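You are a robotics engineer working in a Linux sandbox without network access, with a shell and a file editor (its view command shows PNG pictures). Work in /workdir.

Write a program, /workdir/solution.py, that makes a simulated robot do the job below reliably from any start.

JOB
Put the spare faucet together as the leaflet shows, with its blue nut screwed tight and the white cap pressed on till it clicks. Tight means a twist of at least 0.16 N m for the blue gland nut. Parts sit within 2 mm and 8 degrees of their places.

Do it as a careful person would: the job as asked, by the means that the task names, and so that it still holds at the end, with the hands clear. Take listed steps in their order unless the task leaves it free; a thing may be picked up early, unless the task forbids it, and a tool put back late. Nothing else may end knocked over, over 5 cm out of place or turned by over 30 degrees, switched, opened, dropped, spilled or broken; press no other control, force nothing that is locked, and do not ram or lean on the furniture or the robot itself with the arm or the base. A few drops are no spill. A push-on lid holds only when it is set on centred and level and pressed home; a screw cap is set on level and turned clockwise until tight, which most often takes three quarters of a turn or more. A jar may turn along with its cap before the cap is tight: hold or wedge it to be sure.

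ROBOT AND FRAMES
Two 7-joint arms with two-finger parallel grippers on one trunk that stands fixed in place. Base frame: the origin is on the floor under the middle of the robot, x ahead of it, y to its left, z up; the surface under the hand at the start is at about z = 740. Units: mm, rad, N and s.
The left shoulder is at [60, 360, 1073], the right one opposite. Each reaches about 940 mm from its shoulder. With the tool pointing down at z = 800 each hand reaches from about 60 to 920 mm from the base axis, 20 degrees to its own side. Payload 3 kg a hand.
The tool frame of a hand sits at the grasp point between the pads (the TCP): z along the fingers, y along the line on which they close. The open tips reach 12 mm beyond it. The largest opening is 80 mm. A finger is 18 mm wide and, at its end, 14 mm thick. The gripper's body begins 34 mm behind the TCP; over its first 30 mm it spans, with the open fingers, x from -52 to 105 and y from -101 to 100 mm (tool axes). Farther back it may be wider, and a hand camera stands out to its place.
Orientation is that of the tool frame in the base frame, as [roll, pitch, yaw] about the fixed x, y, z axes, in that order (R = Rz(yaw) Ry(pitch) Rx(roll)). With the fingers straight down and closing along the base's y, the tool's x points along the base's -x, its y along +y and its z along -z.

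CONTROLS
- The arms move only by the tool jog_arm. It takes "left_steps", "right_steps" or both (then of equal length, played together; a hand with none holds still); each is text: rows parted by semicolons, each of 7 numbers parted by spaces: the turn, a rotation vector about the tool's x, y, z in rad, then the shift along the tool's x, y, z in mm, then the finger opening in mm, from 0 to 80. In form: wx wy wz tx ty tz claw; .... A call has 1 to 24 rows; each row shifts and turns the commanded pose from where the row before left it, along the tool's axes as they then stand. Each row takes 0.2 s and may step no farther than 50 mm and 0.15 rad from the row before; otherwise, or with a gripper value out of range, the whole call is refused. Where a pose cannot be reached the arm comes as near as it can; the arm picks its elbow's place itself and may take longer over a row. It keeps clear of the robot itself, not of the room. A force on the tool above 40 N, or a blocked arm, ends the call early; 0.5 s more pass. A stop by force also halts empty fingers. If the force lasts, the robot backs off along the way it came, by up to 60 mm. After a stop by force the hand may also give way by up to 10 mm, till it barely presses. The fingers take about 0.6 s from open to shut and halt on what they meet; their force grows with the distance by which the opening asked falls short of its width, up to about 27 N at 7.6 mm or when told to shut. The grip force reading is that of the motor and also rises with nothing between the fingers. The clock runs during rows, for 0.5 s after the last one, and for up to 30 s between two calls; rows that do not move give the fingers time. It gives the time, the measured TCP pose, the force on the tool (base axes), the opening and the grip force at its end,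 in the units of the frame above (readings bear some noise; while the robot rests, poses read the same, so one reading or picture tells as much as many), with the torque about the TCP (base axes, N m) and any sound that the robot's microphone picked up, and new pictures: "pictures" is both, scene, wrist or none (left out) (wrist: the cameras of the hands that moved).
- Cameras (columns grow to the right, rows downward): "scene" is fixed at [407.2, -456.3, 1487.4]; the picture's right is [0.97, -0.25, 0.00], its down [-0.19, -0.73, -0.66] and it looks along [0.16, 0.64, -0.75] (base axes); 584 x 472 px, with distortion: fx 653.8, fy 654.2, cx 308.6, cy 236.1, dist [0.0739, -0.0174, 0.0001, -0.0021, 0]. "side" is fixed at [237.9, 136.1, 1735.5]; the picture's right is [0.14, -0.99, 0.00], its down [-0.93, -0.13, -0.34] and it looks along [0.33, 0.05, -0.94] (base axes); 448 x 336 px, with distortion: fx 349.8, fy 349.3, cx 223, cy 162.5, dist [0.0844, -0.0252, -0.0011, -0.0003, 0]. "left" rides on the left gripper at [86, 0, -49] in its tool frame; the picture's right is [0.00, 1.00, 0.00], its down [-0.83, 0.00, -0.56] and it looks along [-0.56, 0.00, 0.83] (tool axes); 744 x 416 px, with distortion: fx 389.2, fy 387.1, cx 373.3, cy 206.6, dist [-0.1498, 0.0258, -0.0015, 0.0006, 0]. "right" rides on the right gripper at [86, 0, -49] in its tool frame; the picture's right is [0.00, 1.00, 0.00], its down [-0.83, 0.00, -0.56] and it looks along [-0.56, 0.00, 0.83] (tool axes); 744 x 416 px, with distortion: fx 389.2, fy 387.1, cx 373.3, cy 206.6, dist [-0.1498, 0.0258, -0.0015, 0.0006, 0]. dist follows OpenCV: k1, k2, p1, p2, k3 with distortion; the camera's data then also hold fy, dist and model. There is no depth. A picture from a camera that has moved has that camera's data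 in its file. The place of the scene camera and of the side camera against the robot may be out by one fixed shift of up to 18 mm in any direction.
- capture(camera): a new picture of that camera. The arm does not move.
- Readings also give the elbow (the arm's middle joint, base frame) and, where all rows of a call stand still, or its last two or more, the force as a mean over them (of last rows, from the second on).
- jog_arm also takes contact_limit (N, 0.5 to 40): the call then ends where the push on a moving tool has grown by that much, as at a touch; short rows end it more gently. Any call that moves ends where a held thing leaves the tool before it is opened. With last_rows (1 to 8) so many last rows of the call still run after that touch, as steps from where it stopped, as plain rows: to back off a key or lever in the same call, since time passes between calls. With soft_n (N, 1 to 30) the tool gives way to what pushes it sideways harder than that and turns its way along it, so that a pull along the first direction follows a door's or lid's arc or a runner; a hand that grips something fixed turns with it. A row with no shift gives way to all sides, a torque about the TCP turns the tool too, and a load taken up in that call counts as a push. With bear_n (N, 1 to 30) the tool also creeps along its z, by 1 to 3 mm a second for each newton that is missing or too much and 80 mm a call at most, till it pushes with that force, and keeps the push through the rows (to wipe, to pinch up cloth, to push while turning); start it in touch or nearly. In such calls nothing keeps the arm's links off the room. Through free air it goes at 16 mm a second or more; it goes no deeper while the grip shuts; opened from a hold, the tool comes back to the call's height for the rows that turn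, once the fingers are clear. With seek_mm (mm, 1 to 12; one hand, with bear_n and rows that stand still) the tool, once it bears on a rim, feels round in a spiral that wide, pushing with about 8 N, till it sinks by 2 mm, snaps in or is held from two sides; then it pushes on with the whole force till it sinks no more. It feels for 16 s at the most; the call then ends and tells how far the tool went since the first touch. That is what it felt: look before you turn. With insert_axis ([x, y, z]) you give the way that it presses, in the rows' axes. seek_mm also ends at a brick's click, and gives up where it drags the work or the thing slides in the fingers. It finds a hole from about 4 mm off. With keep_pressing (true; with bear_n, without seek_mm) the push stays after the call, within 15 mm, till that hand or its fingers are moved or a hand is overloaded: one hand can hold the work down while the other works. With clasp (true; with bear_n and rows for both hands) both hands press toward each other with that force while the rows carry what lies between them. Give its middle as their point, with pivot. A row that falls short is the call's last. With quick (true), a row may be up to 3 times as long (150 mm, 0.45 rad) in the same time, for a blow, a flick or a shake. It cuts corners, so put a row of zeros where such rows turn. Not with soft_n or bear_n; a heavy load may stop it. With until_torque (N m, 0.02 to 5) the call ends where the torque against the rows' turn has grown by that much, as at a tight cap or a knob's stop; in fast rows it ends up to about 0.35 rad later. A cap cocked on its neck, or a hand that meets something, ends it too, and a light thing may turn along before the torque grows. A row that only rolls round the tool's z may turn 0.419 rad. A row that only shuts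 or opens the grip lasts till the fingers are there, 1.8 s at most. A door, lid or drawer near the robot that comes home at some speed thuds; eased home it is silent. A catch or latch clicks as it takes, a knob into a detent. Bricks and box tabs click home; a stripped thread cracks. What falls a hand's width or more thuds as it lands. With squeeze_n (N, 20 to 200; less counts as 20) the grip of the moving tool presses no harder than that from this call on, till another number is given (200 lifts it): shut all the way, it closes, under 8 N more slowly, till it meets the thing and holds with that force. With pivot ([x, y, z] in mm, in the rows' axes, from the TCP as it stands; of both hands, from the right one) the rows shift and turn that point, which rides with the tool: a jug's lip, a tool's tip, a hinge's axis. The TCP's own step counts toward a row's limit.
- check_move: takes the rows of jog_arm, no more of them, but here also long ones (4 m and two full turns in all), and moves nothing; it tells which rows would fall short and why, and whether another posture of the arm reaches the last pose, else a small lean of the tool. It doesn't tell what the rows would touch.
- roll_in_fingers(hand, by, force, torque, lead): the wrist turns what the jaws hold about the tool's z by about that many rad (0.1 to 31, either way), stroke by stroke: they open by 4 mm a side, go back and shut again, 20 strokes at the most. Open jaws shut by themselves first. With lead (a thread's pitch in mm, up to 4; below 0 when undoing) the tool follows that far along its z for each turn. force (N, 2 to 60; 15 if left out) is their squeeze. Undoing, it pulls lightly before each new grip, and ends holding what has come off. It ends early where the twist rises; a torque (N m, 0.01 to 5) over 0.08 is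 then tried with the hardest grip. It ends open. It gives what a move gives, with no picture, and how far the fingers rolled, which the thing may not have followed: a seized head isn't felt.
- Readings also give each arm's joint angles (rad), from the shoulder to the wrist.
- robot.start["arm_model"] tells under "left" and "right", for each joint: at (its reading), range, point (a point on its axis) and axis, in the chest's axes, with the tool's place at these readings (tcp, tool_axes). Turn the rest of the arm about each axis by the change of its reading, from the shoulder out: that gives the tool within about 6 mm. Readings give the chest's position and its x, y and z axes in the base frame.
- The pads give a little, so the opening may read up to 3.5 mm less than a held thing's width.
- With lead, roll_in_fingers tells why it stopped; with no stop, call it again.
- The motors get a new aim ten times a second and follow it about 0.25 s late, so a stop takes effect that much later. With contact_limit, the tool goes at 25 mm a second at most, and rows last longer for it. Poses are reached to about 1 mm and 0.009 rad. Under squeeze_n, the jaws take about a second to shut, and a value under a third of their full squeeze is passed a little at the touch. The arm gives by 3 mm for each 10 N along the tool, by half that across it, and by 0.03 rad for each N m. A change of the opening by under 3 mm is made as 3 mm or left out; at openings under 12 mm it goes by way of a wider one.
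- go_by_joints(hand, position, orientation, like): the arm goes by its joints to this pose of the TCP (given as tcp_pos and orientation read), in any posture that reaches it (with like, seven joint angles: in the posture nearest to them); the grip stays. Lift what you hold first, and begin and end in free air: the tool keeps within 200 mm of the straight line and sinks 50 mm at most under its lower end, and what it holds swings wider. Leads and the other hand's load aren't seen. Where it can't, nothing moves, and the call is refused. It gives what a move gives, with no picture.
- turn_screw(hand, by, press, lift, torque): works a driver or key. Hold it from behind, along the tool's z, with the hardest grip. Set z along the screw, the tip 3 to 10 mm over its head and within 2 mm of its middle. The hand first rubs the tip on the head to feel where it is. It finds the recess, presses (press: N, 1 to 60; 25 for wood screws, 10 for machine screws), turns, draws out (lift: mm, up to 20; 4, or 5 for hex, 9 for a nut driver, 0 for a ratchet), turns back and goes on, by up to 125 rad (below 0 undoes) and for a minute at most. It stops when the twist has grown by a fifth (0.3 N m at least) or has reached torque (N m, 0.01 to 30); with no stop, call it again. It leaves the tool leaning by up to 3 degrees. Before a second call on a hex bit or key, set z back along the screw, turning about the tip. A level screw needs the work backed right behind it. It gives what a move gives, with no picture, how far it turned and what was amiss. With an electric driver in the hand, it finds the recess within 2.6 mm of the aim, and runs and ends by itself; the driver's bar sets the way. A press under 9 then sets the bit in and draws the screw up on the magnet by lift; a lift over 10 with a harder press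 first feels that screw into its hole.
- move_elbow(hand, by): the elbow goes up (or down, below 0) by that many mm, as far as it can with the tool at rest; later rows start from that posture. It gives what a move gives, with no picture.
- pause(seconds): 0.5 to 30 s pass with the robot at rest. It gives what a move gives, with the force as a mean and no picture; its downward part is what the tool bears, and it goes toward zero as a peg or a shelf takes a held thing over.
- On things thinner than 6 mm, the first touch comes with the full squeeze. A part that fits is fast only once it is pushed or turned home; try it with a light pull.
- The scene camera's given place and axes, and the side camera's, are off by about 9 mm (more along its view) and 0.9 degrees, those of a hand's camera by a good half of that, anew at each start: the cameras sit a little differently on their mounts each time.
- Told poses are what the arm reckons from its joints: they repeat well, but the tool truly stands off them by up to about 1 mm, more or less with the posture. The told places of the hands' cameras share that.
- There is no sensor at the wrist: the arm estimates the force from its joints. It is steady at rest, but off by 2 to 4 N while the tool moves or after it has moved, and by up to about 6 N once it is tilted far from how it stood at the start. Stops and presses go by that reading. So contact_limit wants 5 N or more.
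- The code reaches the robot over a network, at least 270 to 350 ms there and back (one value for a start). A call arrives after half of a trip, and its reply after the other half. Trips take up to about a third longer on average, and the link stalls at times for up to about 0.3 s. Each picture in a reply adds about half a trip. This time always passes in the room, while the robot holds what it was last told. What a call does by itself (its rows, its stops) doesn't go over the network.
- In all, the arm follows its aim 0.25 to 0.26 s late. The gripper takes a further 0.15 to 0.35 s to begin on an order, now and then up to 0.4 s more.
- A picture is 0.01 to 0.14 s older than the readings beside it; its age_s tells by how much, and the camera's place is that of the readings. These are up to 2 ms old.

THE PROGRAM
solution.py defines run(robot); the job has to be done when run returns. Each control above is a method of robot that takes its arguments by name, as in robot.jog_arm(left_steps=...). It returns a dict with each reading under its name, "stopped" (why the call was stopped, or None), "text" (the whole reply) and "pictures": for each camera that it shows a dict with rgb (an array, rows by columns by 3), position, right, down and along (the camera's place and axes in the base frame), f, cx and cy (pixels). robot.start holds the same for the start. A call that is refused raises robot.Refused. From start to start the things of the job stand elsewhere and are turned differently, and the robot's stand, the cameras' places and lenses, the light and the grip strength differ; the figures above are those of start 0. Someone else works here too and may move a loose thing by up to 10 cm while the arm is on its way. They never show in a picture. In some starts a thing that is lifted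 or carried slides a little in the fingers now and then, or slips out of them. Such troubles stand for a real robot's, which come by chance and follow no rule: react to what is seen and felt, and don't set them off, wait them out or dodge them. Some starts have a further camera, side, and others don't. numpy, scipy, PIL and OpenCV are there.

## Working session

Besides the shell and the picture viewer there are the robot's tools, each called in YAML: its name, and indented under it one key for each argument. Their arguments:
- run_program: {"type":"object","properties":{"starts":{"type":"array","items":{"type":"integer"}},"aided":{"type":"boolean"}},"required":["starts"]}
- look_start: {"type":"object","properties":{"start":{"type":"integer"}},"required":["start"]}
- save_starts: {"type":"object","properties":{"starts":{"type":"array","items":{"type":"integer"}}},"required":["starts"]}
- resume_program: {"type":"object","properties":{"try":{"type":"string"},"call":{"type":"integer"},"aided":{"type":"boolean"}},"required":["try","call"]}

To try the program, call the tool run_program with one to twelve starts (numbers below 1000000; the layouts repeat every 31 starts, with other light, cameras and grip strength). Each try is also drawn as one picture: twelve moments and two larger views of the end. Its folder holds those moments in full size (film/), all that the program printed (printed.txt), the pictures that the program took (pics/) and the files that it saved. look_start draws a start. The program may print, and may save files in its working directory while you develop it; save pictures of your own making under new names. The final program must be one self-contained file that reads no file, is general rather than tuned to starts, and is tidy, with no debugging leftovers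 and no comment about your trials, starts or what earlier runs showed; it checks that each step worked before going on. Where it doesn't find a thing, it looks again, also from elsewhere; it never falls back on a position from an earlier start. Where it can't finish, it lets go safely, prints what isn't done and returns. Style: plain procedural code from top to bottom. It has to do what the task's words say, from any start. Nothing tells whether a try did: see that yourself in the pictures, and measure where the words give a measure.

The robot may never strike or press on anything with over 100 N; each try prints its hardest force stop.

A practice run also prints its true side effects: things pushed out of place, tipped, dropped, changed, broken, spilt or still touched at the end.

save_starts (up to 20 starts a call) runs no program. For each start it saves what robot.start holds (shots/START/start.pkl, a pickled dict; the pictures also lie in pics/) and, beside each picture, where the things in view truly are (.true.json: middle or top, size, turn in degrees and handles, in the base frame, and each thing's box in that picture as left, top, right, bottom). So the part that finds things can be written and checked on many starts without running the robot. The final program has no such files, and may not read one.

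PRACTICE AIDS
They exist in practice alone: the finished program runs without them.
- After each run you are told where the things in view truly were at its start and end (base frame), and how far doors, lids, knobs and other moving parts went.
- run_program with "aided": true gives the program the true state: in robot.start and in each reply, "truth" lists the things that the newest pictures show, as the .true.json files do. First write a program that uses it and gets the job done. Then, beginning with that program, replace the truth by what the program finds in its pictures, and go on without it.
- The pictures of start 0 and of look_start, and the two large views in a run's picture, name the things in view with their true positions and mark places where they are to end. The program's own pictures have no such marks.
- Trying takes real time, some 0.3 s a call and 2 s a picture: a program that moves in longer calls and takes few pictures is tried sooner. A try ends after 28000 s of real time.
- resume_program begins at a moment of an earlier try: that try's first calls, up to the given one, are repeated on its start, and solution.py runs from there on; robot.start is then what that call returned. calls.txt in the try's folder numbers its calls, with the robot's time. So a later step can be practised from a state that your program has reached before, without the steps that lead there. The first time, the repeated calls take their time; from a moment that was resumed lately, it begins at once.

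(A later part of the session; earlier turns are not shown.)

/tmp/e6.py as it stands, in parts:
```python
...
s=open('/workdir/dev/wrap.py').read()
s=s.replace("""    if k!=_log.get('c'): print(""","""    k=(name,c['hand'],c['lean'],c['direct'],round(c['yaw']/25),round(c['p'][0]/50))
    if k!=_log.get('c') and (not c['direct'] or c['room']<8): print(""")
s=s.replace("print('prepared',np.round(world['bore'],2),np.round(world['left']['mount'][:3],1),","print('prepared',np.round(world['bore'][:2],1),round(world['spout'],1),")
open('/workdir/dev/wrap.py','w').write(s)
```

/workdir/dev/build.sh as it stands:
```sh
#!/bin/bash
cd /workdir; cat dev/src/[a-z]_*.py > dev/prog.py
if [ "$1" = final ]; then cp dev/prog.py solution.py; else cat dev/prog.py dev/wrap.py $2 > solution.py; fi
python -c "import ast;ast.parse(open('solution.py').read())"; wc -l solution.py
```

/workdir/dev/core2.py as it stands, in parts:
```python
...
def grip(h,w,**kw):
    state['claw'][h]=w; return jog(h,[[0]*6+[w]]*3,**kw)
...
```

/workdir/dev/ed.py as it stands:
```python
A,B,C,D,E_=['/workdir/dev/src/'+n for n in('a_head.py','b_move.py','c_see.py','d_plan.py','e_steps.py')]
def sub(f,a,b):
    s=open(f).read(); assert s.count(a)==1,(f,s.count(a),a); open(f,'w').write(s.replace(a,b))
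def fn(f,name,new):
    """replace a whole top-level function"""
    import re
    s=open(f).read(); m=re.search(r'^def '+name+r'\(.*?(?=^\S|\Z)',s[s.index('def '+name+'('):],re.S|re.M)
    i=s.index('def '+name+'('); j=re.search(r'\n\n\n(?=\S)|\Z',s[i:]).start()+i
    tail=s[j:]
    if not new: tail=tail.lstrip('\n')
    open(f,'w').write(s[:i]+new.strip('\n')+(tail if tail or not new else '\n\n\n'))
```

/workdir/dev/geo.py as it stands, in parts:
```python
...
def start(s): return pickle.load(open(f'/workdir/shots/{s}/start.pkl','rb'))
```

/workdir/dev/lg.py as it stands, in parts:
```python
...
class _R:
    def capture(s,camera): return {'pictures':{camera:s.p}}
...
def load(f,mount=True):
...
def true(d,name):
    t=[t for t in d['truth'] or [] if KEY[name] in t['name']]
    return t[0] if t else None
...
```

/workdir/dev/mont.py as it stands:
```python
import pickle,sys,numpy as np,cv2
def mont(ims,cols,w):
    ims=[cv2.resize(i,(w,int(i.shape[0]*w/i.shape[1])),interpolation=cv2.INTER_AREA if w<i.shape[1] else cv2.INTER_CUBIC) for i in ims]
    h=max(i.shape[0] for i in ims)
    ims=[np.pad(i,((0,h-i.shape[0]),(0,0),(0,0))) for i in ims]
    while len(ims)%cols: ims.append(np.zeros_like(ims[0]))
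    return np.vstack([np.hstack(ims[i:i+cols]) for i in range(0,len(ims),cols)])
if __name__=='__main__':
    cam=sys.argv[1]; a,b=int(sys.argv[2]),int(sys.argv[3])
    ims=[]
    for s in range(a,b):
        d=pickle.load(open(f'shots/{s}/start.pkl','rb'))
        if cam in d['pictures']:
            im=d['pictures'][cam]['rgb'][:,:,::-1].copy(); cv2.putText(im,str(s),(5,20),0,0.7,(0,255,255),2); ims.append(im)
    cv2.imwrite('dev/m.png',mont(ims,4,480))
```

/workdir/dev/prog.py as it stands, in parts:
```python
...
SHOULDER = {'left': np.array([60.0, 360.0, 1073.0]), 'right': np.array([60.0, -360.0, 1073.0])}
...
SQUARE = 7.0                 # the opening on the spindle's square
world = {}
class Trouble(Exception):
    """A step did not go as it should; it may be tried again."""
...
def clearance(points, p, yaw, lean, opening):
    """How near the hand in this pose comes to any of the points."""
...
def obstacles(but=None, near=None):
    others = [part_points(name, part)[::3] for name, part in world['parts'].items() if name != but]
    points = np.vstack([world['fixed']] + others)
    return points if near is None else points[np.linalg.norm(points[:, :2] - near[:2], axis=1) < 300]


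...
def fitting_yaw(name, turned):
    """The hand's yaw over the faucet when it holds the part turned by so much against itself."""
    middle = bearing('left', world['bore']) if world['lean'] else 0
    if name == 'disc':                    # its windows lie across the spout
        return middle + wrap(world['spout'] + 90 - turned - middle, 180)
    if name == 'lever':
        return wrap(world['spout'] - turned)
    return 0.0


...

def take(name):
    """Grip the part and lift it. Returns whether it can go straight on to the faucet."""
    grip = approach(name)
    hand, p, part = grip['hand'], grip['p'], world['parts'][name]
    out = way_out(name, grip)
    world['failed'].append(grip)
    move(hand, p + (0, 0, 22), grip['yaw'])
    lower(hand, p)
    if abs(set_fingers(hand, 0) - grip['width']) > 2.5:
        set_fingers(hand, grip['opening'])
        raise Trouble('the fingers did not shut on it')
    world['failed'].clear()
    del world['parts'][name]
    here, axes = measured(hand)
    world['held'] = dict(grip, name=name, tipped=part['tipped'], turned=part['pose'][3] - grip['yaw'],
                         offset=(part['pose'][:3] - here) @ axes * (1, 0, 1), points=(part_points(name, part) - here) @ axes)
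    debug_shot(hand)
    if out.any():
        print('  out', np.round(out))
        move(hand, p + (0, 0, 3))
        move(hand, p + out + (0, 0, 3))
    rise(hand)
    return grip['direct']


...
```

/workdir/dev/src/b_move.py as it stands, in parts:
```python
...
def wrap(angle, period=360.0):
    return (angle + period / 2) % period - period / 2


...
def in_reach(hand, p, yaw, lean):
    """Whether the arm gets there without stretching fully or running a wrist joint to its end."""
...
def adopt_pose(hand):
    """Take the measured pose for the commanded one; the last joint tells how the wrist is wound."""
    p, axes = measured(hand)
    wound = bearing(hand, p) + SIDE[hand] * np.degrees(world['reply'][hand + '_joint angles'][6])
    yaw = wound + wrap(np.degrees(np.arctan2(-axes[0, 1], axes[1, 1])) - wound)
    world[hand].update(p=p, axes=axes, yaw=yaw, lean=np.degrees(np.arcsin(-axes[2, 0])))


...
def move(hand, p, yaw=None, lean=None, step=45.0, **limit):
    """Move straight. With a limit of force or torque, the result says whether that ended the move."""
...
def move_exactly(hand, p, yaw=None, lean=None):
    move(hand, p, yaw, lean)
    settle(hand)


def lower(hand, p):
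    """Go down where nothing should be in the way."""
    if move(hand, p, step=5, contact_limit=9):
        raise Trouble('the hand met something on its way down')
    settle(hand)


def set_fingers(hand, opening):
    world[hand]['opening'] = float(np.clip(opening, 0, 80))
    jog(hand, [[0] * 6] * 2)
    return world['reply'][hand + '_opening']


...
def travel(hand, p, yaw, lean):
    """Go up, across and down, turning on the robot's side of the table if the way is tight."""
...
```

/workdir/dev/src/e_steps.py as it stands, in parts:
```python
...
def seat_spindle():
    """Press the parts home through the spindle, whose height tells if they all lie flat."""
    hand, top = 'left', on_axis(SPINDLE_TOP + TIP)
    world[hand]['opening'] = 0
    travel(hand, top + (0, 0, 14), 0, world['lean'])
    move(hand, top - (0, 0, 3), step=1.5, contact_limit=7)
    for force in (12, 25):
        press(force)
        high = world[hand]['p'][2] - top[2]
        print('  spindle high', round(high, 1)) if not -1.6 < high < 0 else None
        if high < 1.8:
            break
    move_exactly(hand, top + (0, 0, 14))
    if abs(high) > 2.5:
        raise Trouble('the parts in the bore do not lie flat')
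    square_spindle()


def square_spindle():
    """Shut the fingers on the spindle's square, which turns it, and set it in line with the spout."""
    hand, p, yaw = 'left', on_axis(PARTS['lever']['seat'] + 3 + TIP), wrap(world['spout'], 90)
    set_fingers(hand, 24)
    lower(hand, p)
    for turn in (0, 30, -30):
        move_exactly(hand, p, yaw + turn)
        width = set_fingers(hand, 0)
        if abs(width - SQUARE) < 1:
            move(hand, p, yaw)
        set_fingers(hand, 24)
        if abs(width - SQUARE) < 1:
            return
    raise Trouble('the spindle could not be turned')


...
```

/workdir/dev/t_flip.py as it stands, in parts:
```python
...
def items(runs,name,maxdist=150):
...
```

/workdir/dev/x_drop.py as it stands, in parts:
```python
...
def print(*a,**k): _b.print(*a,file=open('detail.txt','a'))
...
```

run_program:
  starts: [288,289,290,291,292,293]
  aided: true

```text
start 288: the program ran to its end; ended at 794 s after 501 calls; force stops 0; side effects: none; picture: runs/045_start288/film.png
truly, at the start (base frame, mm): steel strainer cup middle [476.0, 231.0, 746.0], turned 84.0 degrees; black seat ring middle [725.0, -170.0, 745.0], turned 143.0 degrees; white valve disc middle [694.0, -83.0, 745.0], turned -111.0 degrees; brass spindle middle [755.0, -84.0, 766.0], turned 1.0 degrees; red packing ring middle [546.0, 59.0, 745.0], turned -40.0 degrees; blue faucet lever middle [599.0, -204.0, 746.0], turned -107.0 degrees; blue gland nut middle [677.0, 222.0, 748.0], turned -73.0 degrees; white lever cap middle [646.0, -22.0, 746.0], turned -20.0 degrees
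truly, at the end (base frame, mm): steel strainer cup middle [720.0, 70.0, 800.0], turned 89.0 degrees; black seat ring middle [720.0, 70.0, 811.0], turned -169.0 degrees; white valve disc middle [720.0, 70.0, 822.0], turned -100.0 degrees; brass spindle middle [720.0, 70.0, 854.0], turned 1.0 degrees; red packing ring middle [720.0, 70.0, 841.0], turned -11.0 degrees; blue faucet lever middle [692.0, 70.0, 867.0], turned -179.0 degrees; blue gland nut middle [720.0, 70.0, 844.0], turned -62.0 degrees; white lever cap middle [720.0, 70.0, 880.0], turned -80.0 degrees; fan wheel middle [620.0, -460.0, 761.0], turned -90.0 degrees
  calibrated left 7 0.49 [-2.5 -0.7  4.9]
prepared [719.9  70.2] -180.0 lean 0 missing []
  plan seat ring r 20 0 relay 0 w26.5  726 -171 0 
  calibrated right 7 0.29 [-4.   3.3 -3.6]
  disc -0.5
  plan spindle r 20 0 relay 0 w11  756 -84 0 
  nut 1095 2
   ~heard snap 776.7
END 2 elbow (363, 246.9) q7 1.738 cpu 19 pics 69 todo []

start 289: the program ran to its end; ended at 657 s after 421 calls; force stops 0; side effects: none; picture: runs/045_start289/film.png
truly, at the start (base frame, mm): steel strainer cup middle [650.0, 325.0, 746.0], turned -64.0 degrees; black seat ring middle [582.0, 163.0, 745.0], turned -110.0 degrees; white valve disc middle [549.0, 309.0, 745.0], turned 94.0 degrees; brass spindle middle [627.0, 236.0, 766.0], turned -137.0 degrees; red packing ring middle [633.0, 452.0, 745.0], turned 138.0 degrees; blue faucet lever middle [698.0, -89.0, 746.0], turned -22.0 degrees; blue gland nut middle [730.0, 51.0, 748.0], turned -21.0 degrees; white lever cap middle [567.0, 118.0, 746.0], turned 74.0 degrees; faucet leaflet middle [959.0, 113.0, 873.0], turned -93.0 degrees
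truly, at the end (base frame, mm): steel strainer cup middle [720.0, 170.0, 800.0], turned -88.0 degrees; black seat ring middle [721.0, 171.0, 811.0], turned -151.0 degrees; white valve disc middle [720.0, 170.0, 822.0], turned 89.0 degrees; brass spindle middle [720.0, 170.0, 854.0], turned -89.0 degrees; red packing ring middle [720.0, 170.0, 841.0], turned 129.0 degrees; blue faucet lever middle [692.0, 170.0, 867.0], turned -179.0 degrees; blue gland nut middle [720.0, 170.0, 844.0], turned -73.0 degrees; white lever cap middle [720.0, 170.0, 880.0], turned 95.0 degrees; fan wheel middle [620.0, -360.0, 761.0], turned -90.0 degrees
  calibrated left 7 0.44 [-2.5  6.4  4.3]
prepared [719.8 170.9] -180.0 lean 0 missing []
  out [-16.  -9.   0.]
  disc -0.0
  nut 1079 2
   ~heard snap 646.4
END 6 elbow (419, 294.1) q7 2.779 cpu 13 pics 58 todo []

start 290: the program ran to its end; ended at 726 s after 464 calls; force stops 0; side effects: none; picture: runs/045_start290/film.png
truly, at the start (base frame, mm): steel strainer cup middle [718.0, 259.0, 746.0], turned -98.0 degrees; black seat ring middle [522.0, -174.0, 745.0], turned 22.0 degrees; white valve disc middle [494.0, 181.0, 745.0], turned 173.0 degrees; brass spindle middle [577.0, -191.0, 766.0], turned 81.0 degrees; red packing ring middle [492.0, 277.0, 745.0], turned -79.0 degrees; blue faucet lever middle [740.0, -187.0, 746.0], turned -105.0 degrees; blue gland nut middle [646.0, -112.0, 748.0], turned -94.0 degrees; white lever cap middle [594.0, 190.0, 746.0], turned 89.0 degrees
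truly, at the end (base frame, mm): steel strainer cup middle [720.0, 70.0, 800.0], turned -89.0 degrees; black seat ring middle [720.0, 70.0, 811.0], turned 81.0 degrees; white valve disc middle [720.0, 70.0, 822.0], turned -90.0 degrees; brass spindle middle [720.0, 70.0, 854.0], turned 89.0 degrees; red packing ring middle [720.0, 70.0, 841.0], turned -70.0 degrees; blue faucet lever middle [692.0, 70.0, 867.0], turned 179.0 degrees; blue gland nut middle [720.0, 70.0, 844.0], turned -52.0 degrees; white lever cap middle [720.0, 70.0, 880.0], turned 109.0 degrees; fan wheel middle [620.0, -460.0, 761.0], turned -90.0 degrees; faucet leaflet middle [917.0, 161.0, 873.0], turned -87.0 degrees
  calibrated left 7 0.39 [ 3.5  0.4 -0.5]
prepared [719.9  69.9] -180.0 lean 0 missing []
  disc 1.4
  nut 1082 2
  plan lever r 73 0 relay 0 w22  749 -161 253 
  calibrated right 7 0.64 [-1.2  0.6 -0.5]
   ~heard snap 713.4
END 4 elbow (362, 725.5) q7 1.501 cpu 16 pics 65 todo []

start 291: the program ran to its end; ended at 823 s after 502 calls; force stops 0; side effects: none; picture: runs/045_start291/film.png
truly, at the start (base frame, mm): steel strainer cup middle [557.0, 96.0, 746.0], turned 28.0 degrees; black seat ring middle [786.0, -146.0, 745.0], turned 68.0 degrees; white valve disc middle [610.0, 247.0, 745.0], turned 123.0 degrees; brass spindle middle [684.0, -167.0, 766.0], turned 132.0 degrees; red packing ring middle [775.0, 342.0, 745.0], turned 171.0 degrees; blue faucet lever middle [562.0, -191.0, 746.0], turned 3.0 degrees; blue gland nut middle [596.0, -1.0, 748.0], turned 25.0 degrees; white lever cap middle [507.0, 123.0, 746.0], turned 149.0 degrees
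truly, at the end (base frame, mm): steel strainer cup middle [670.0, 70.0, 800.0], turned 20.0 degrees; black seat ring middle [670.0, 70.0, 811.0], turned 121.0 degrees; white valve disc middle [670.0, 70.0, 822.0], turned -91.0 degrees; brass spindle middle [670.0, 70.0, 854.0], turned -179.0 degrees; red packing ring middle [670.0, 71.0, 841.0], turned -180.0 degrees; blue faucet lever middle [642.0, 70.0, 867.0], turned -179.0 degrees; blue gland nut middle [670.0, 70.0, 844.0], turned -11.0 degrees; white lever cap middle [670.0, 70.0, 880.0], turned 179.0 degrees; fan wheel middle [570.0, -460.0, 761.0], turned -90.0 degrees; faucet leaflet middle [920.0, 127.0, 873.0], turned -87.0 degrees
  calibrated left 7 0.39 [-2.2  0.9 -4.5]
prepared [670.3  70.2] -180.0 lean 0 missing []
  plan strainer l 10 0  r4 557 98 0 
  seen strainer 0.87 -0.89
  plan seat ring r 40 0 relay 0 w26.5  788 -146 0 
  calibrated right 7 0.25 [ 6.  -2.  -1.2]
  disc -1.0
  plan spindle l -40 9 relay 9 w11  685 -165 0 
  nut 1085 2
   ~heard snap 804.6
END 7 elbow (364, 444.3) q7 2.128 cpu 21 pics 68 todo []

start 292: the program ran to its end; ended at 734 s after 449 calls; force stops 0; side effects: none; picture: runs/045_start292/film.png
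truly, at the start (base frame, mm): steel strainer cup middle [689.0, -2.0, 746.0], turned -25.0 degrees; black seat ring middle [722.0, -61.0, 745.0], turned -43.0 degrees; white valve disc middle [721.0, 241.0, 745.0], turned -115.0 degrees; brass spindle middle [651.0, -88.0, 766.0], turned -149.0 degrees; red packing ring middle [624.0, 158.0, 745.0], turned -40.0 degrees; blue faucet lever middle [636.0, -221.0, 746.0], turned 135.0 degrees; blue gland nut middle [527.0, 85.0, 748.0], turned -159.0 degrees; white lever cap middle [665.0, 307.0, 746.0], turned 94.0 degrees; fan wheel middle [670.0, -460.0, 761.0], turned -90.0 degrees
truly, at the end (base frame, mm): steel strainer cup middle [770.0, 70.0, 800.0], turned -65.0 degrees; black seat ring middle [770.0, 71.0, 811.0], turned -106.0 degrees; white valve disc middle [770.0, 70.0, 822.0], turned -90.0 degrees; brass spindle middle [770.0, 71.0, 854.0], turned -89.0 degrees; red packing ring middle [770.0, 71.0, 841.0], turned -19.0 degrees; blue faucet lever middle [742.0, 70.0, 867.0], turned -179.0 degrees; blue gland nut middle [770.0, 70.0, 844.0], turned -129.0 degrees; white lever cap middle [770.0, 71.0, 880.0], turned 104.0 degrees; fan wheel middle [670.0, -460.0, 761.0], turned -90.0 degrees
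  calibrated left 7 0.42 [ 1.4  4.9 -7.6]
prepared [769.8  70.3] -180.0 lean 0 missing []
  seen strainer 0.78 -0.93
  seen disc 0.88 -0.17
  disc -1.8
  spindle high -1.6
  nut 1100 2
  plan lever r -48 0 relay 0 w22  653 -243 132 
  calibrated right 7 0.62 [ 1.4 -0.7  2.3]
   ~heard snap 717.0
END 5 elbow (374, 165.2) q7 1.627 cpu 16 pics 65 todo []

start 293: the program ran to its end; ended at 911 s after 535 calls; force stops 0; side effects: none; picture: runs/045_start293/film.png
truly, at the start (base frame, mm): steel strainer cup middle [765.0, 230.0, 746.0], turned -5.0 degrees; black seat ring middle [797.0, -269.0, 745.0], turned -83.0 degrees; white valve disc middle [758.0, -94.0, 745.0], turned -44.0 degrees; brass spindle middle [706.0, 113.0, 766.0], turned 162.0 degrees; red packing ring middle [704.0, 334.0, 745.0], turned -67.0 degrees; blue faucet lever middle [670.0, -95.0, 746.0], turned 60.0 degrees; blue gland nut middle [636.0, 128.0, 748.0], turned 121.0 degrees; white lever cap middle [716.0, 257.0, 746.0], turned -105.0 degrees; faucet leaflet middle [979.0, 25.0, 873.0], turned -98.0 degrees; fan wheel middle [670.0, -460.0, 761.0], turned -90.0 degrees
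truly, at the end (base frame, mm): steel strainer cup middle [770.0, 70.0, 800.0], turned -1.0 degrees; black seat ring middle [770.0, 70.0, 811.0], turned -25.0 degrees; white valve disc middle [770.0, 70.0, 822.0], turned 84.0 degrees; brass spindle middle [770.0, 70.0, 854.0], turned -91.0 degrees; red packing ring middle [770.0, 70.0, 841.0], turned -67.0 degrees; blue faucet lever middle [742.0, 70.0, 867.0], turned 179.0 degrees; blue gland nut middle [770.0, 70.0, 844.0], turned 145.0 degrees; white lever cap middle [770.0, 70.0, 880.0], turned -96.0 degrees; fan wheel middle [670.0, -460.0, 761.0], turned -90.0 degrees
  calibrated left 7 0.43 [ -0.1  -1.6 -16.4]
prepared [769.6  69.6] 179.5 lean 0 missing []
  plan seat ring r 10 0 relay 0 w26.5  795 -269 0 
  calibrated right 7 0.3 [ 0.5 -4.7  8.3]
  plan disc r 20 0 relay 0 w26.5  758 -87 0 
  disc -0.9
  plan spindle l -90 24 relay 24 w11 r14 703 113 0 
  nut 1089 2
   ~heard snap 892.5
END 3 elbow (367, 414.6) q7 1.6 cpu 20 pics 71 todo []
```

```bash
cd /workdir; cat dev/trace.py; python dev/trace.py 045_start288 disc spindle | tail -32; python dev/trace.py 045_start293 disc spindle | tail -24
```

```text
import sys; sys.path.insert(0,'dev')
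from lg import *
run=glob.glob(f'runs/{sys.argv[1]}*')[0]; last={}
for f in sorted(glob.glob(run+'/p*.pkl')):
    d=pickle.load(open(f,'rb'))
    for n in sys.argv[2:]:
        t=true(d,n)
        if t:
            s=(t['centre'],t['yaw'],t['tilt'])
            if s!=last.get(n): print(os.path.basename(f)[:-4],n,*s,'| hand',np.round(d['arm']['p']),round(d['arm']['yaw']),round(d['arm']['lean']), round(d['world']['held']['turned']) if 'held' in d['world'] else '')
            last[n]=s
p001_strainer_survey disc [694.0, -83.0, 745.0] -111.0 0 | hand [ 627.   58. 1031.] -19 -4 
p001_strainer_survey spindle [755.0, -84.0, 766.0] 1.0 0 | hand [ 627.   58. 1031.] -19 -4 
p036_disc_take disc [695.0, -82.0, 746.0] -111.0 0 | hand [694. -82. 758.] -50 0 120
p037_disc_put_on disc [721.0, 70.0, 862.0] -91.0 0 | hand [720.  70. 875.] -30 0 120
p038_disc_look_at_faucet disc [720.0, 70.0, 822.0] -91.0 0 | hand [774.  73. 925.] 0 0 
p043_spindle_approach spindle [489.0, -40.0, 766.0] 18.0 0 | hand [490. -40. 828.] -40 0 
p045_spindle_take spindle [489.0, -39.0, 767.0] 18.0 0 | hand [489. -39. 774.] -40 0 40
p046_spindle_put_on spindle [720.0, 70.0, 884.0] 57.0 0 | hand [720.  70. 890.] 0 0 40
p047_spindle_look_at_faucet spindle [720.0, 70.0, 854.0] 57.0 0 | hand [774.  73. 925.] 0 0 
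p048_packingring_approach disc [720.0, 70.0, 822.0] -99.0 0 | hand [546.  60. 813.] -30 0 
p048_packingring_approach spindle [720.0, 71.0, 854.0] 1.0 0 | hand [546.  60. 813.] -30 0 
p058_lever_approach spindle [720.0, 70.0, 854.0] 1.0 0 | hand [ 608. -178.  810.] 56 0 
p068_cap_look_at_faucet disc [720.0, 70.0, 822.0] -100.0 0 | hand [744.  73. 940.] 0 0 
p001_strainer_survey disc [758.0, -94.0, 745.0] -44.0 0 | hand [ 627.   58. 1031.] -19 -4 
p001_strainer_survey spindle [706.0, 113.0, 766.0] 162.0 0 | hand [ 627.   58. 1031.] -19 -4 
p035_disc_take disc [758.0, -94.0, 746.0] -44.0 0 | hand [757. -94. 758.] 20 0 117
p036_disc_approach disc [511.0, 60.0, 745.0] -21.0 0 | hand [510.  60. 813.] -110 0 
p038_disc_take disc [511.0, 59.0, 746.0] -20.0 0 | hand [511.  59. 758.] -110 0 269
p039_disc_put_on disc [770.0, 70.0, 863.0] 90.0 0 | hand [769.  70. 875.] 0 0 269
p040_disc_look_at_faucet disc [770.0, 70.0, 822.0] 90.0 0 | hand [805. 126. 908.] 58 0 
p045_spindle_approach spindle [511.0, 61.0, 766.0] -101.0 0 | hand [510.  60. 828.] -30 0 
p048_spindle_put_on spindle [770.0, 70.0, 884.0] -71.0 0 | hand [771.  70. 891.] 0 0 30
p049_spindle_look_at_faucet spindle [770.0, 70.0, 854.0] -73.0 0 | hand [805. 126. 908.] 58 0 
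p050_packingring_approach disc [770.0, 70.0, 822.0] 84.0 0 | hand [702. 334. 813.] 0 0 
p050_packingring_approach spindle [770.0, 71.0, 854.0] -91.0 0 | hand [702. 334. 813.] 0 0 
p054_packingring_look_at_faucet spindle [770.0, 70.0, 854.0] -91.0 0 | hand [803.  84. 923.] 23 0 
```

```bash
cd /workdir; grep -n "spindle\|put_on" runs/045_start288/log.txt | sed -n '/put_on/,$p' | awk '$1+0>250' | head -60 | cut -c1-200; for r in runs/03[1-5]_* runs/04[025]_*; do echo -n "$r "; grep -o "white valve disc middle [^;]*" $r/*.txt 2>/dev/null | tail -1; echo; done | grep -v "^$" | head -5
```

```text
251:298 422.6 move<seat_spindle<persist l [720.3, 69.9, 893.0] y-0.2 l-0.2 F[-0.7, -0.5, 5.2] Tz0.11 o0.0 e[ 311  253 1253] {'contact_limit': 7}  
252:299 424.6 press<seat_spindle<persist l [721.0, 69.4, 892.5] y-0.2 l0.1 F[-2.1, -0.9, 12.5] Tz0.01 o0.0 e[ 311  253 1253] {'bear_n': 12}  
253:300 425.6 move<move_exactly<seat_spindle<persist l [718.5, 71.5, 901.3] y-0.2 l0.1 F[-1.0, -0.1, 0.1] Tz-0.1 o0.0 e[ 307  255 1259]   
254:301 426.8 move<settle<move_exactly<seat_spindle l [720.2, 69.8, 907.7] y-0.2 l0.1 F[0.0, 1.4, 1.1] Tz-0.08 o0.0 e[ 307  255 1260]   
255:302 428.4 set_fingers<square_spindle<seat_spindle<persist l [720.2, 69.9, 907.6] y-0.2 l0.1 F[0.1, 1.4, 1.2] Tz-0.08 o24.1 e[ 307  255 1260]   
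256:303 430.7 move<lower<square_spindle<seat_spindle l [720.1, 69.8, 876.1] y-0.2 l-0.0 F[-0.7, -1.2, 1.4] Tz0.2 o24.1 e[ 314  252 1247] {'contact_limit': 9}  
257:304 431.7 move<move_exactly<square_spindle<seat_spindle l [720.2, 69.8, 876.6] y-0.2 l0.1 F[-0.7, -1.1, 1.4] Tz0.2 o24.1 e[ 314  252 1247]   
258:305 433.4 set_fingers<square_spindle<seat_spindle<persist l [720.2, 69.7, 876.8] y0.3 l0.1 F[-0.6, -1.3, 1.4] Tz0.22 o10.1 e[ 314  252 1247]   
259:306 435.0 set_fingers<square_spindle<seat_spindle<persist l [720.2, 69.7, 876.8] y0.3 l0.1 F[-0.5, -1.3, 0.8] Tz0.21 o24.1 e[ 314  252 1247]   
260:307 437.2 move<move_exactly<square_spindle<seat_spindle l [720.3, 69.6, 876.7] y30.3 l-0.3 F[-0.8, -0.3, 1.6] Tz-0.01 o24.1 e[ 310  240 1246]   
261:308 438.3 move<settle<move_exactly<square_spindle l [719.4, 70.3, 876.4] y30.2 l-0.3 F[-0.6, -0.5, 1.8] Tz-0.01 o24.1 e[ 309  241 1247]   
262:309 440.0 set_fingers<square_spindle<seat_spindle<persist l [719.5, 70.3, 876.6] y30.2 l-0.2 F[-0.3, -0.4, 1.8] Tz-0.03 o7.2 e[ 309  241 1247]   
263:310 442.2 move<square_spindle<seat_spindle<persist l [719.6, 70.6, 876.6] y0.2 l-0.1 F[-0.4, -0.2, 0.6] Tz0.06 o7.2 e[ 314  252 1248]   
264:311 443.8 set_fingers<square_spindle<seat_spindle<persist l [719.6, 70.5, 876.6] y0.3 l-0.1 F[-0.4, -0.2, 0.7] Tz0.06 o24.5 e[ 314  252 1248]   
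278:328 466.7 move<glide<travel<put_on l [720.3, 70.8, 922.9] y-0.1 l-0.1 F[-1.0, -0.3, 0.2] Tz0.1 o25.9 e[ 304  259 1265]   
279:329 467.8 move<glide<travel<put_on l [719.9, 70.6, 909.4] y0.1 l-0.4 F[0.6, 1.6, 0.5] Tz0.05 o25.9 e[ 307  257 1260]   
280:330 468.8 move<settle<travel<put_on l [719.8, 70.0, 910.6] y0.1 l-0.4 F[-0.4, 1.5, 0.2] Tz-0.03 o25.9 e[ 307  257 1260]   
281:332 470.4 move<move_exactly<put_on<fit l [719.8, 69.8, 900.7] y0.1 l-0.4 F[-1.1, 0.9, 0.2] Tz0.02 o25.9 e[ 310  256 1256]   
282:333 476.0 move<put_on<fit<persist l [719.7, 70.5, 864.7] y0.1 l-0.4 F[-0.3, -0.2, 0.1] Tz0.12 o25.9 e[ 318  253 1242] {'contact_limit': 7}  
283:334 477.9 move<put_on<fit<persist l [719.9, 70.4, 857.5] y0.1 l-0.4 F[-0.5, 1.2, 3.8] Tz0.11 o25.9 e[ 320  252 1238] {'contact_limit': 7}  
284:335 479.5 set_fingers<let_go<put_on<fit l [719.7, 70.4, 857.2] y0.1 l-0.4 F[-0.9, 1.3, 3.0] Tz0.11 o43.2 e[ 320  252 1238]   
297:352 502.0 move<glide<travel<put_on l [719.9, 70.8, 924.5] y-0.2 l-0.3 F[-0.7, 0.2, -0.1] Tz0.07 o43.9 e[ 304  260 1265]   
298:353 503.0 move<glide<travel<put_on l [719.8, 70.8, 912.1] y-0.2 l-0.2 F[-2.2, -0.8, 0.0] Tz0.04 o43.9 e[ 307  259 1261]   
299:354 504.0 move<settle<travel<put_on l [719.3, 70.0, 910.5] y-0.2 l-0.3 F[-2.2, -0.1, 1.2] Tz0.09 o43.9 e[ 307  258 1260]   
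300:355 505.1 move<settle<travel<put_on l [719.5, 70.3, 911.4] y-0.2 l-0.3 F[-2.1, 0.4, 1.2] Tz0.02 o43.9 e[ 307  258 1261]   
301:357 506.8 move<move_exactly<put_on<fit l [719.6, 70.4, 901.8] y-0.2 l-0.3 F[-1.6, 1.2, -0.4] Tz0.02 o43.9 e[ 309  257 1257]   
302:358 512.4 move<put_on<fit<persist l [719.3, 70.9, 866.1] y-0.2 l-0.3 F[0.2, 1.9, 1.6] Tz0.07 o43.9 e[ 318  254 1243] {'contact_limit': 7}  
303:359 514.5 move<put_on<fit<persist l [719.8, 69.8, 860.2] y-0.2 l-0.2 F[-0.4, 0.7, 6.3] Tz0.25 o43.9 e[ 320  253 1240] {'contact_limit': 7}  
304:360 516.3 set_fingers<let_go<put_on<fit l [719.9, 69.9, 860.2] y-0.1 l-0.2 F[-0.5, 1.2, 1.3] Tz0.23 o60.8 e[ 320  253 1240]   
397:457 732.8 move<glide<travel<put_on l [718.5, 70.7, 925.3] y-17.7 l-0.1 F[-1.5, 0.1, 0.8] Tz-0.01 o22.7 e[ 305  265 1267]   
398:458 733.9 move<glide<travel<put_on l [718.5, 70.8, 908.2] y-17.7 l-0.0 F[-0.3, 1.2, 1.7] Tz0.0 o22.7 e[ 309  263 1261]   
399:459 734.9 move<settle<travel<put_on l [719.4, 70.4, 907.6] y-17.7 l-0.1 F[-0.9, 0.1, 1.0] Tz-0.04 o22.7 e[ 310  263 1260]   
400:461 736.4 move<move_exactly<put_on<fit l [719.3, 70.4, 897.5] y-17.7 l-0.1 F[-1.0, 1.6, 3.8] Tz0.0 o22.7 e[ 312  262 1256]   
401:462 740.4 move<put_on<fit<persist l [720.1, 69.8, 876.2] y-17.7 l-0.0 F[-1.1, 2.2, 5.7] Tz0.13 o22.7 e[ 318  260 1247] {'contact_limit': 7}  
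402:463 742.4 set_fingers<let_go<put_on<fit l [719.8, 70.0, 876.2] y-17.7 l-0.1 F[0.0, 1.2, 1.3] Tz0.06 o38.9 e[ 318  260 1247]   
415:481 768.3 move<glide<travel<put_on l [719.5, 70.7, 925.5] y0.6 l-0.2 F[-1.5, 0.4, -0.3] Tz0.02 o16.6 e[ 304  259 1266]   
416:482 769.5 move<glide<travel<put_on l [719.3, 70.3, 909.8] y0.6 l-0.2 F[-0.8, 1.5, 0.8] Tz0.02 o16.6 e[ 307  257 1260]   
417:484 771.1 move<move_exactly<put_on<fit l [719.9, 70.2, 900.8] y0.6 l-0.1 F[-0.6, 0.9, 2.3] Tz-0.05 o16.6 e[ 309  257 1257]   
418:485 772.2 move<settle<move_exactly<put_on l [719.7, 70.3, 899.3] y0.6 l-0.2 F[-0.4, 0.4, 2.0] Tz0.0 o16.6 e[ 310  256 1256]   
419:486 774.6 move<put_on<fit<persist l [720.2, 70.2, 891.5] y0.6 l0.0 F[0.4, -0.1, 7.8] Tz0.12 o16.6 e[ 312  256 1253] {'contact_limit': 7}  
420:487 776.7 press<<genexpr><put_on<fit l [720.8, 69.7, 890.6] y0.6 l0.1 F[-0.6, 0.9, 14.3] Tz0.2 o16.6 e[ 312  255 1252] {'bear_n': 14} snap 
421:488 778.8 set_fingers<let_go<put_on<fit l [720.8, 69.7, 889.7] y0.6 l0.1 F[-0.2, 0.6, 1.4] Tz0.15 o33.8 e[ 312  255 1252]   
runs/031_start155 
runs/031_start157 
runs/031_start160 
runs/031_start161 
runs/032_start160 
```

```bash
cd /workdir; cat > dev/t_disc.py <<'EOF'
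import sys; sys.path.insert(0,'dev')
from lg import *
for run in sorted(sum([glob.glob(f'runs/{a}*') for a in sys.argv[1:]],[])):
    seq=[];last=None
    for f in sorted(glob.glob(run+'/p*.pkl')):
        d=pickle.load(open(f,'rb')); t=true(d,'disc'); s=true(d,'spindle')
        if t and 815<t['centre'][2]<826 and t['centre'][0]>660:
            k=(int(wrap(t['yaw']-90,180)), int(wrap(s['yaw'],90)) if s and 850<s['centre'][2]<858 else None)
            if k!=last: seq.append(os.path.basename(f).split('_')[1][:4]+str(k))
            last=k
        elif s and 850<s['centre'][2]<858 and last and int(wrap(s['yaw'],90))!=last[1]:
            last=(last[0],int(wrap(s['yaw'],90))); seq.append(os.path.basename(f).split('_')[1][:4]+f'(?, {last[1]})')
    if seq: print(run[5:],*seq)
EOF
python dev/t_disc.py 031 032 033 034 035 040 042 045
```

```text
031_start155 disc(1, None) spin(1, 22) pack(1, 0)
031_start160 disc(0, None) spin(0, -31)
031_start161 disc(0, None) spin(1, 35) pack(1, -1) pack(1, -2)
033_start157 disc(-1, None) spin(-1, -6) pack(0, -1)
033_start160 disc(-1, None) spin(-1, 25) pack(-1, -1)
033_start161 disc(-1, None) spin(-1, 1) leve(-1, 0)
033_start29 disc(-1, None) spin(-1, -30) pack(0, 1)
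034_start186 disc(3, None) spin(3, 20) pack(3, 0) leve(3, -1)
034_start188 disc(1, None) spin(1, 39) pack(0, 0) pack(0, 3) leve(0, 2) leve(0, 0)
034_start191 disc(-6, None) spin(-6, 25) pack(-3, -1) pack(-3, -2)
035_start191 disc(0, None) spin(0, 25) pack(0, -1) nut(0, -2) leve(0, -1)
035_start192 disc(-1, None) spin(-1, 0) pack(0, 0) leve(0, 1) cap(0, 0)
035_start210 disc(1, None) spin(1, 20) pack(1, -1)
035_start213 disc(1, None) spin(1, -16) pack(1, 0)
040_start249 disc(0, None) spin(0, -32) pack(0, -1)
040_start266 disc(5, None) spin(5, -26) pack(5, 1) leve(5, 0) cap(5, -1)
040_start273 disc(-6, None) spin(-6, -21)
040_start276 disc(0, None) spin(0, 3) pack(0, -1)
042_start251 disc(0, None) spin(0, -18) pack(-1, 1) pack(0, 1) leve(-1, 1)
042_start255 disc(-1, None)
042_start256 disc(2, None) spin(2, 13) pack(3, -1)
042_start257 disc(-2, None)
042_start266 disc(0, None) spin(0, -26) pack(0, 1)
042_start273 disc(2, None) spin(2, -21) pack(2, 1)
045_start288 disc(-1, None) spin(-1, -33) pack(-9, 1) cap(-10, 1)
045_start289 disc(-1, None) spin(-1, -27) pack(-1, 1) pack(-1, 0) cap(-1, 1)
045_start290 disc(1, None) spin(1, 40) pack(0, -1)
045_start291 disc(-1, None) spin(-1, -5) pack(-1, 1)
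045_start292 disc(0, None) spin(0, -19) pack(0, 1) leve(0, 0) cap(0, 1)
045_start293 disc(0, None) spin(0, 17) pack(-6, -1)
```

```bash
cd /workdir; awk '$1>=286 && $1<=298' runs/045_start288/log.txt | cut -c1-170; cat > /tmp/x.py <<'EOF'

def _t(tag):
    r=world['robot'].r.capture(camera='scene'); t={k:[t for t in r['truth'] if k in t['name']] for k in('disc','spindle','seat')}
    print(tag,*[(k,v[0]['centre'],v[0]['yaw'],v[0]['tilt']) for k,v in t.items() if v])
_jog=jog
def jog(hand,rows,**o):
    s=_jog(hand,rows,**o); _t(f"{np.round(world['reply']['left_tcp_pos'],1)} o{world['reply']['left_opening']} {o or ''}"); return s
def _run(robot):
    world.clear(); world.update(_pickle.load(open('/workdir/runs/045_start288/world.pkl','rb'))); world.update(robot=robot,reply=robot.start)
    for h in SHOULDER: adopt_pose(h); world[h]['opening']=robot.start[h+'_opening']
    _t('start'); seat_spindle()
EOF
dev/build.sh dev /tmp/x.py
```

```text
287 405.5 move<move_exactly<put_on<fit l [720.1, 70.1, 880.1] y-0.2 l0.1 F[0.5, 0.4, 1.5] Tz0.07 o11.2 e[ 313  252 1249]   
288 409.2 move<put_on<fit<persist l [720.0, 70.1, 860.9] y-0.2 l0.2 F[0.6, 1.2, 5.1] Tz0.07 o11.2 e[ 317  250 1241] {'contact_limit': 7}  
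289 410.6 set_fingers<let_go<put_on<fit l [720.4, 69.8, 858.7] y-0.2 l-0.2 F[0.6, 0.2, 2.8] Tz0.02 o28.1 e[ 319  249 1239]   
290 412.0 move<glide<rise<let_go l [720.0, 70.8, 924.2] y-0.2 l-0.2 F[-0.6, 1.2, -0.4] Tz-0.16 o28.1 e[ 303  257 1265]   
291 413.3 move<glide<travel<look_at_faucet l [773.7, 73.5, 925.3] y-0.1 l-0.3 F[-1.2, 0.1, 0.0] Tz-0.04 o28.1 e[ 337  251 1208]   
292 414.4 move<settle<travel<look_at_faucet l [774.0, 71.5, 925.0] y-0.2 l-0.2 F[0.5, 2.2, 1.2] Tz0.0 o28.1 e[ 337  250 1207]   
293 415.4 move<settle<travel<look_at_faucet l [773.7, 73.3, 925.7] y-0.2 l-0.3 F[0.8, 1.2, 0.9] Tz0.01 o28.1 e[ 336  251 1209]   
294 416.4 move<settle<travel<look_at_faucet l [773.7, 73.2, 925.8] y-0.2 l-0.2 F[0.9, 1.2, 0.9] Tz0.01 o28.1 e[ 336  251 1209]   
296 418.3 move<glide<travel<seat_spindle l [719.1, 70.5, 925.6] y-0.1 l-0.1 F[-0.9, 1.5, 1.0] Tz-0.09 o0.0 e[ 302  257 1267]   
297 419.3 move<glide<travel<seat_spindle l [719.7, 70.4, 907.7] y-0.2 l-0.2 F[-2.2, 0.6, 2.3] Tz0.07 o0.0 e[ 307  255 1259]   
298 422.6 move<seat_spindle<persist l [720.3, 69.9, 893.0] y-0.2 l-0.2 F[-0.7, -0.5, 5.2] Tz0.11 o0.0 e[ 311  253 1253] {'contact_limit': 7}  
1380 solution.py
```

resume_program:
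  try: "045_start288"
  call: 294
  aided: true

```text
start 288: the program ran to its end; ended at 451 s after 31 calls; force stops 0; side effects: none; picture: runs/046_start288/film.png
truly, at the start (base frame, mm): steel strainer cup middle [476.0, 231.0, 746.0], turned 84.0 degrees; black seat ring middle [725.0, -170.0, 745.0], turned 143.0 degrees; white valve disc middle [694.0, -83.0, 745.0], turned -111.0 degrees; brass spindle middle [755.0, -84.0, 766.0], turned 1.0 degrees; red packing ring middle [546.0, 59.0, 745.0], turned -40.0 degrees; blue faucet lever middle [599.0, -204.0, 746.0], turned -107.0 degrees; blue gland nut middle [677.0, 222.0, 748.0], turned -73.0 degrees; white lever cap middle [646.0, -22.0, 746.0], turned -20.0 degrees
truly, at the end (base frame, mm): steel strainer cup middle [720.0, 70.0, 800.0], turned 96.0 degrees; black seat ring middle [720.0, 70.0, 811.0], turned -162.0 degrees; white valve disc middle [720.0, 70.0, 822.0], turned -92.0 degrees; brass spindle middle [720.0, 70.0, 854.0], turned 0.0 degrees; red packing ring middle [546.0, 59.0, 745.0], turned -40.0 degrees; blue faucet lever middle [599.0, -204.0, 746.0], turned -107.0 degrees; blue gland nut middle [677.0, 222.0, 748.0], turned -73.0 degrees; white lever cap middle [646.0, -22.0, 746.0], turned -20.0 degrees; faucet leaflet middle [963.0, 88.0, 873.0], turned -87.0 degrees; fan wheel middle [620.0, -460.0, 761.0], turned -90.0 degrees
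0, 811.0], -161.0, 0)
[720.1  69.9 924.3] o0.0  ('disc', [720.0, 70.0, 822.0], -91.0, 0) ('spindle', [720.0, 70.0, 854.0], 57.0, 0) ('seat', [720.0, 70.0, 811.0], -161.0, 0)
[720.3  69.8 907.4] o0.0  ('disc', [720.0, 70.0, 822.0], -91.0, 0) ('spindle', [720.0, 70.0, 854.0], 57.0, 0) ('seat', [720.0, 70.0, 811.0], -161.0, 0)
[720.7  69.2 893.1] o0.0 {'contact_limit': 7} ('disc', [720.0, 70.0, 822.0], -91.0, 1) ('spindle', [721.0, 70.0, 854.0], 57.0, 1) ('seat', [720.0, 70.0, 811.0], -161.0, 0)
[721.   69.  892.9] o0.0 {'bear_n': 12} ('disc', [720.0, 70.0, 822.0], -91.0, 1) ('spindle', [721.0, 70.0, 854.0], 57.0, 1) ('seat', [720.0, 70.0, 811.0], -161.0, 1)
[719.1  70.7 901. ] o0.0  ('disc', [720.0, 70.0, 822.0], -91.0, 0) ('spindle', [720.0, 70.0, 854.0], 57.0, 0) ('seat', [719.0, 70.0, 811.0], -161.0, 0)
[720.5  70.3 907.2] o0.0  ('disc', [720.0, 70.0, 822.0], -91.0, 0) ('spindle', [720.0, 70.0, 854.0], 57.0, 0) ('seat', [719.0, 70.0, 811.0], -161.0, 0)
[720.4  70.2 907.4] o24.1  ('disc', [720.0, 70.0, 822.0], -91.0, 0) ('spindle', [720.0, 70.0, 854.0], 57.0, 0) ('seat', [719.0, 70.0, 811.0], -161.0, 0)
[720.3  70.1 876.6] o24.1 {'contact_limit': 9} ('disc', [720.0, 70.0, 822.0], -91.0, 0) ('spindle', [720.0, 70.0, 854.0], 57.0, 0) ('seat', [719.0, 70.0, 811.0], -161.0, 0)
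[720.4  70.1 876.9] o24.1  ('disc', [720.0, 70.0, 822.0], -91.0, 0) ('spindle', [720.0, 70.0, 854.0], 57.0, 0) ('seat', [719.0, 70.0, 811.0], -161.0, 0)
[720.4  70.1 877. ] o10.1  ('disc', [720.0, 70.0, 822.0], -90.0, 0) ('spindle', [720.0, 70.0, 854.0], 58.0, 0) ('seat', [719.0, 70.0, 811.0], -160.0, 0)
[720.4  70.1 877. ] o24.1  ('disc', [720.0, 70.0, 822.0], -90.0, 0) ('spindle', [720.0, 70.0, 854.0], 58.0, 0) ('seat', [719.0, 70.0, 811.0], -160.0, 0)
[720.2  70.6 876.9] o24.1  ('disc', [720.0, 70.0, 822.0], -90.0, 0) ('spindle', [720.0, 70.0, 854.0], 58.0, 0) ('seat', [719.0, 70.0, 811.0], -160.0, 0)
[720.3  70.3 877. ] o7.2  ('disc', [720.0, 70.0, 822.0], -90.0, 1) ('spindle', [721.0, 71.0, 854.0], 29.0, 1) ('seat', [720.0, 70.0, 811.0], -160.0, 1)
[719.5  70.7 876.9] o7.2  ('disc', [721.0, 70.0, 822.0], -92.0, 1) ('spindle', [720.0, 71.0, 854.0], 0.0, 1) ('seat', [720.0, 70.0, 811.0], -162.0, 1)
[719.5  70.7 876.8] o24.5  ('disc', [720.0, 70.0, 822.0], -92.0, 0) ('spindle', [720.0, 70.0, 854.0], 0.0, 0) ('seat', [720.0, 70.0, 811.0], -162.0, 0)
END None elbow (257, 418.9) q7 0.909 cpu 0 pics 0 todo ['strainer', 'seat ring', 'disc', 'spindle', 'packing ring', 'nut', 'lever', 'cap']
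```

```bash
cd /workdir; cat > /tmp/e.py <<'EOF'
import sys; sys.path.insert(0,'/workdir/dev')
from ed import *
fn(E_,'square_spindle','')
sub(E_,"""    travel(hand, top + (0, 0, 14), 0, world['lean'])
""","""    travel(hand, top + (0, 0, 14), fitting_yaw('spindle', 0), world['lean'])
""")
sub(E_,"""    square_spindle()
""","""    set_fingers(hand, 24)
    square_spindle(top - (0, 0, 17))
""")
sub(D,"""        return wrap(world['spout'] - turned)
    return 0.0
""","""        return wrap(world['spout'] - turned)
    return wrap(world['spout'], 90) if name == 'spindle' else 0.0
""")
sub(D,'''def take(name):''','''def square_spindle(p):
    """Shut the fingers on the spindle's square, which turns it in line with them unless they jam on its corners."""
    hand, points = 'left', obstacles('spindle', p)
    yaw, lean, opening = (world[hand][key] for key in ('yaw', 'lean', 'opening'))
    lower(hand, p)
    for turn in (0, 30, -30):
        if turn and not (in_reach(hand, p, yaw + turn, lean) and clearance(points, p, yaw + turn, lean, opening) > 2.5):
            continue
        move_exactly(hand, p, yaw + turn)
        square = abs(set_fingers(hand, 0) - SQUARE) < 1
        if square and turn:
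            move(hand, p, yaw)
        set_fingers(hand, opening)
        if square:
            return
    raise Trouble('its square could not be turned')


def take(name):''')
sub(D,"""    move(hand, p + (0, 0, 22), grip['yaw'])
    lower(hand, p)
""","""    move(hand, p + (0, 0, 22), grip['yaw'])
    if name == 'spindle' and grip['direct']:          # turning it in the bore would drag the disc round
        square_spindle(p + (0, 0, 15))
    lower(hand, p)
""")
EOF
python /tmp/e.py; dev/build.sh
```

```text
1374 solution.py
```

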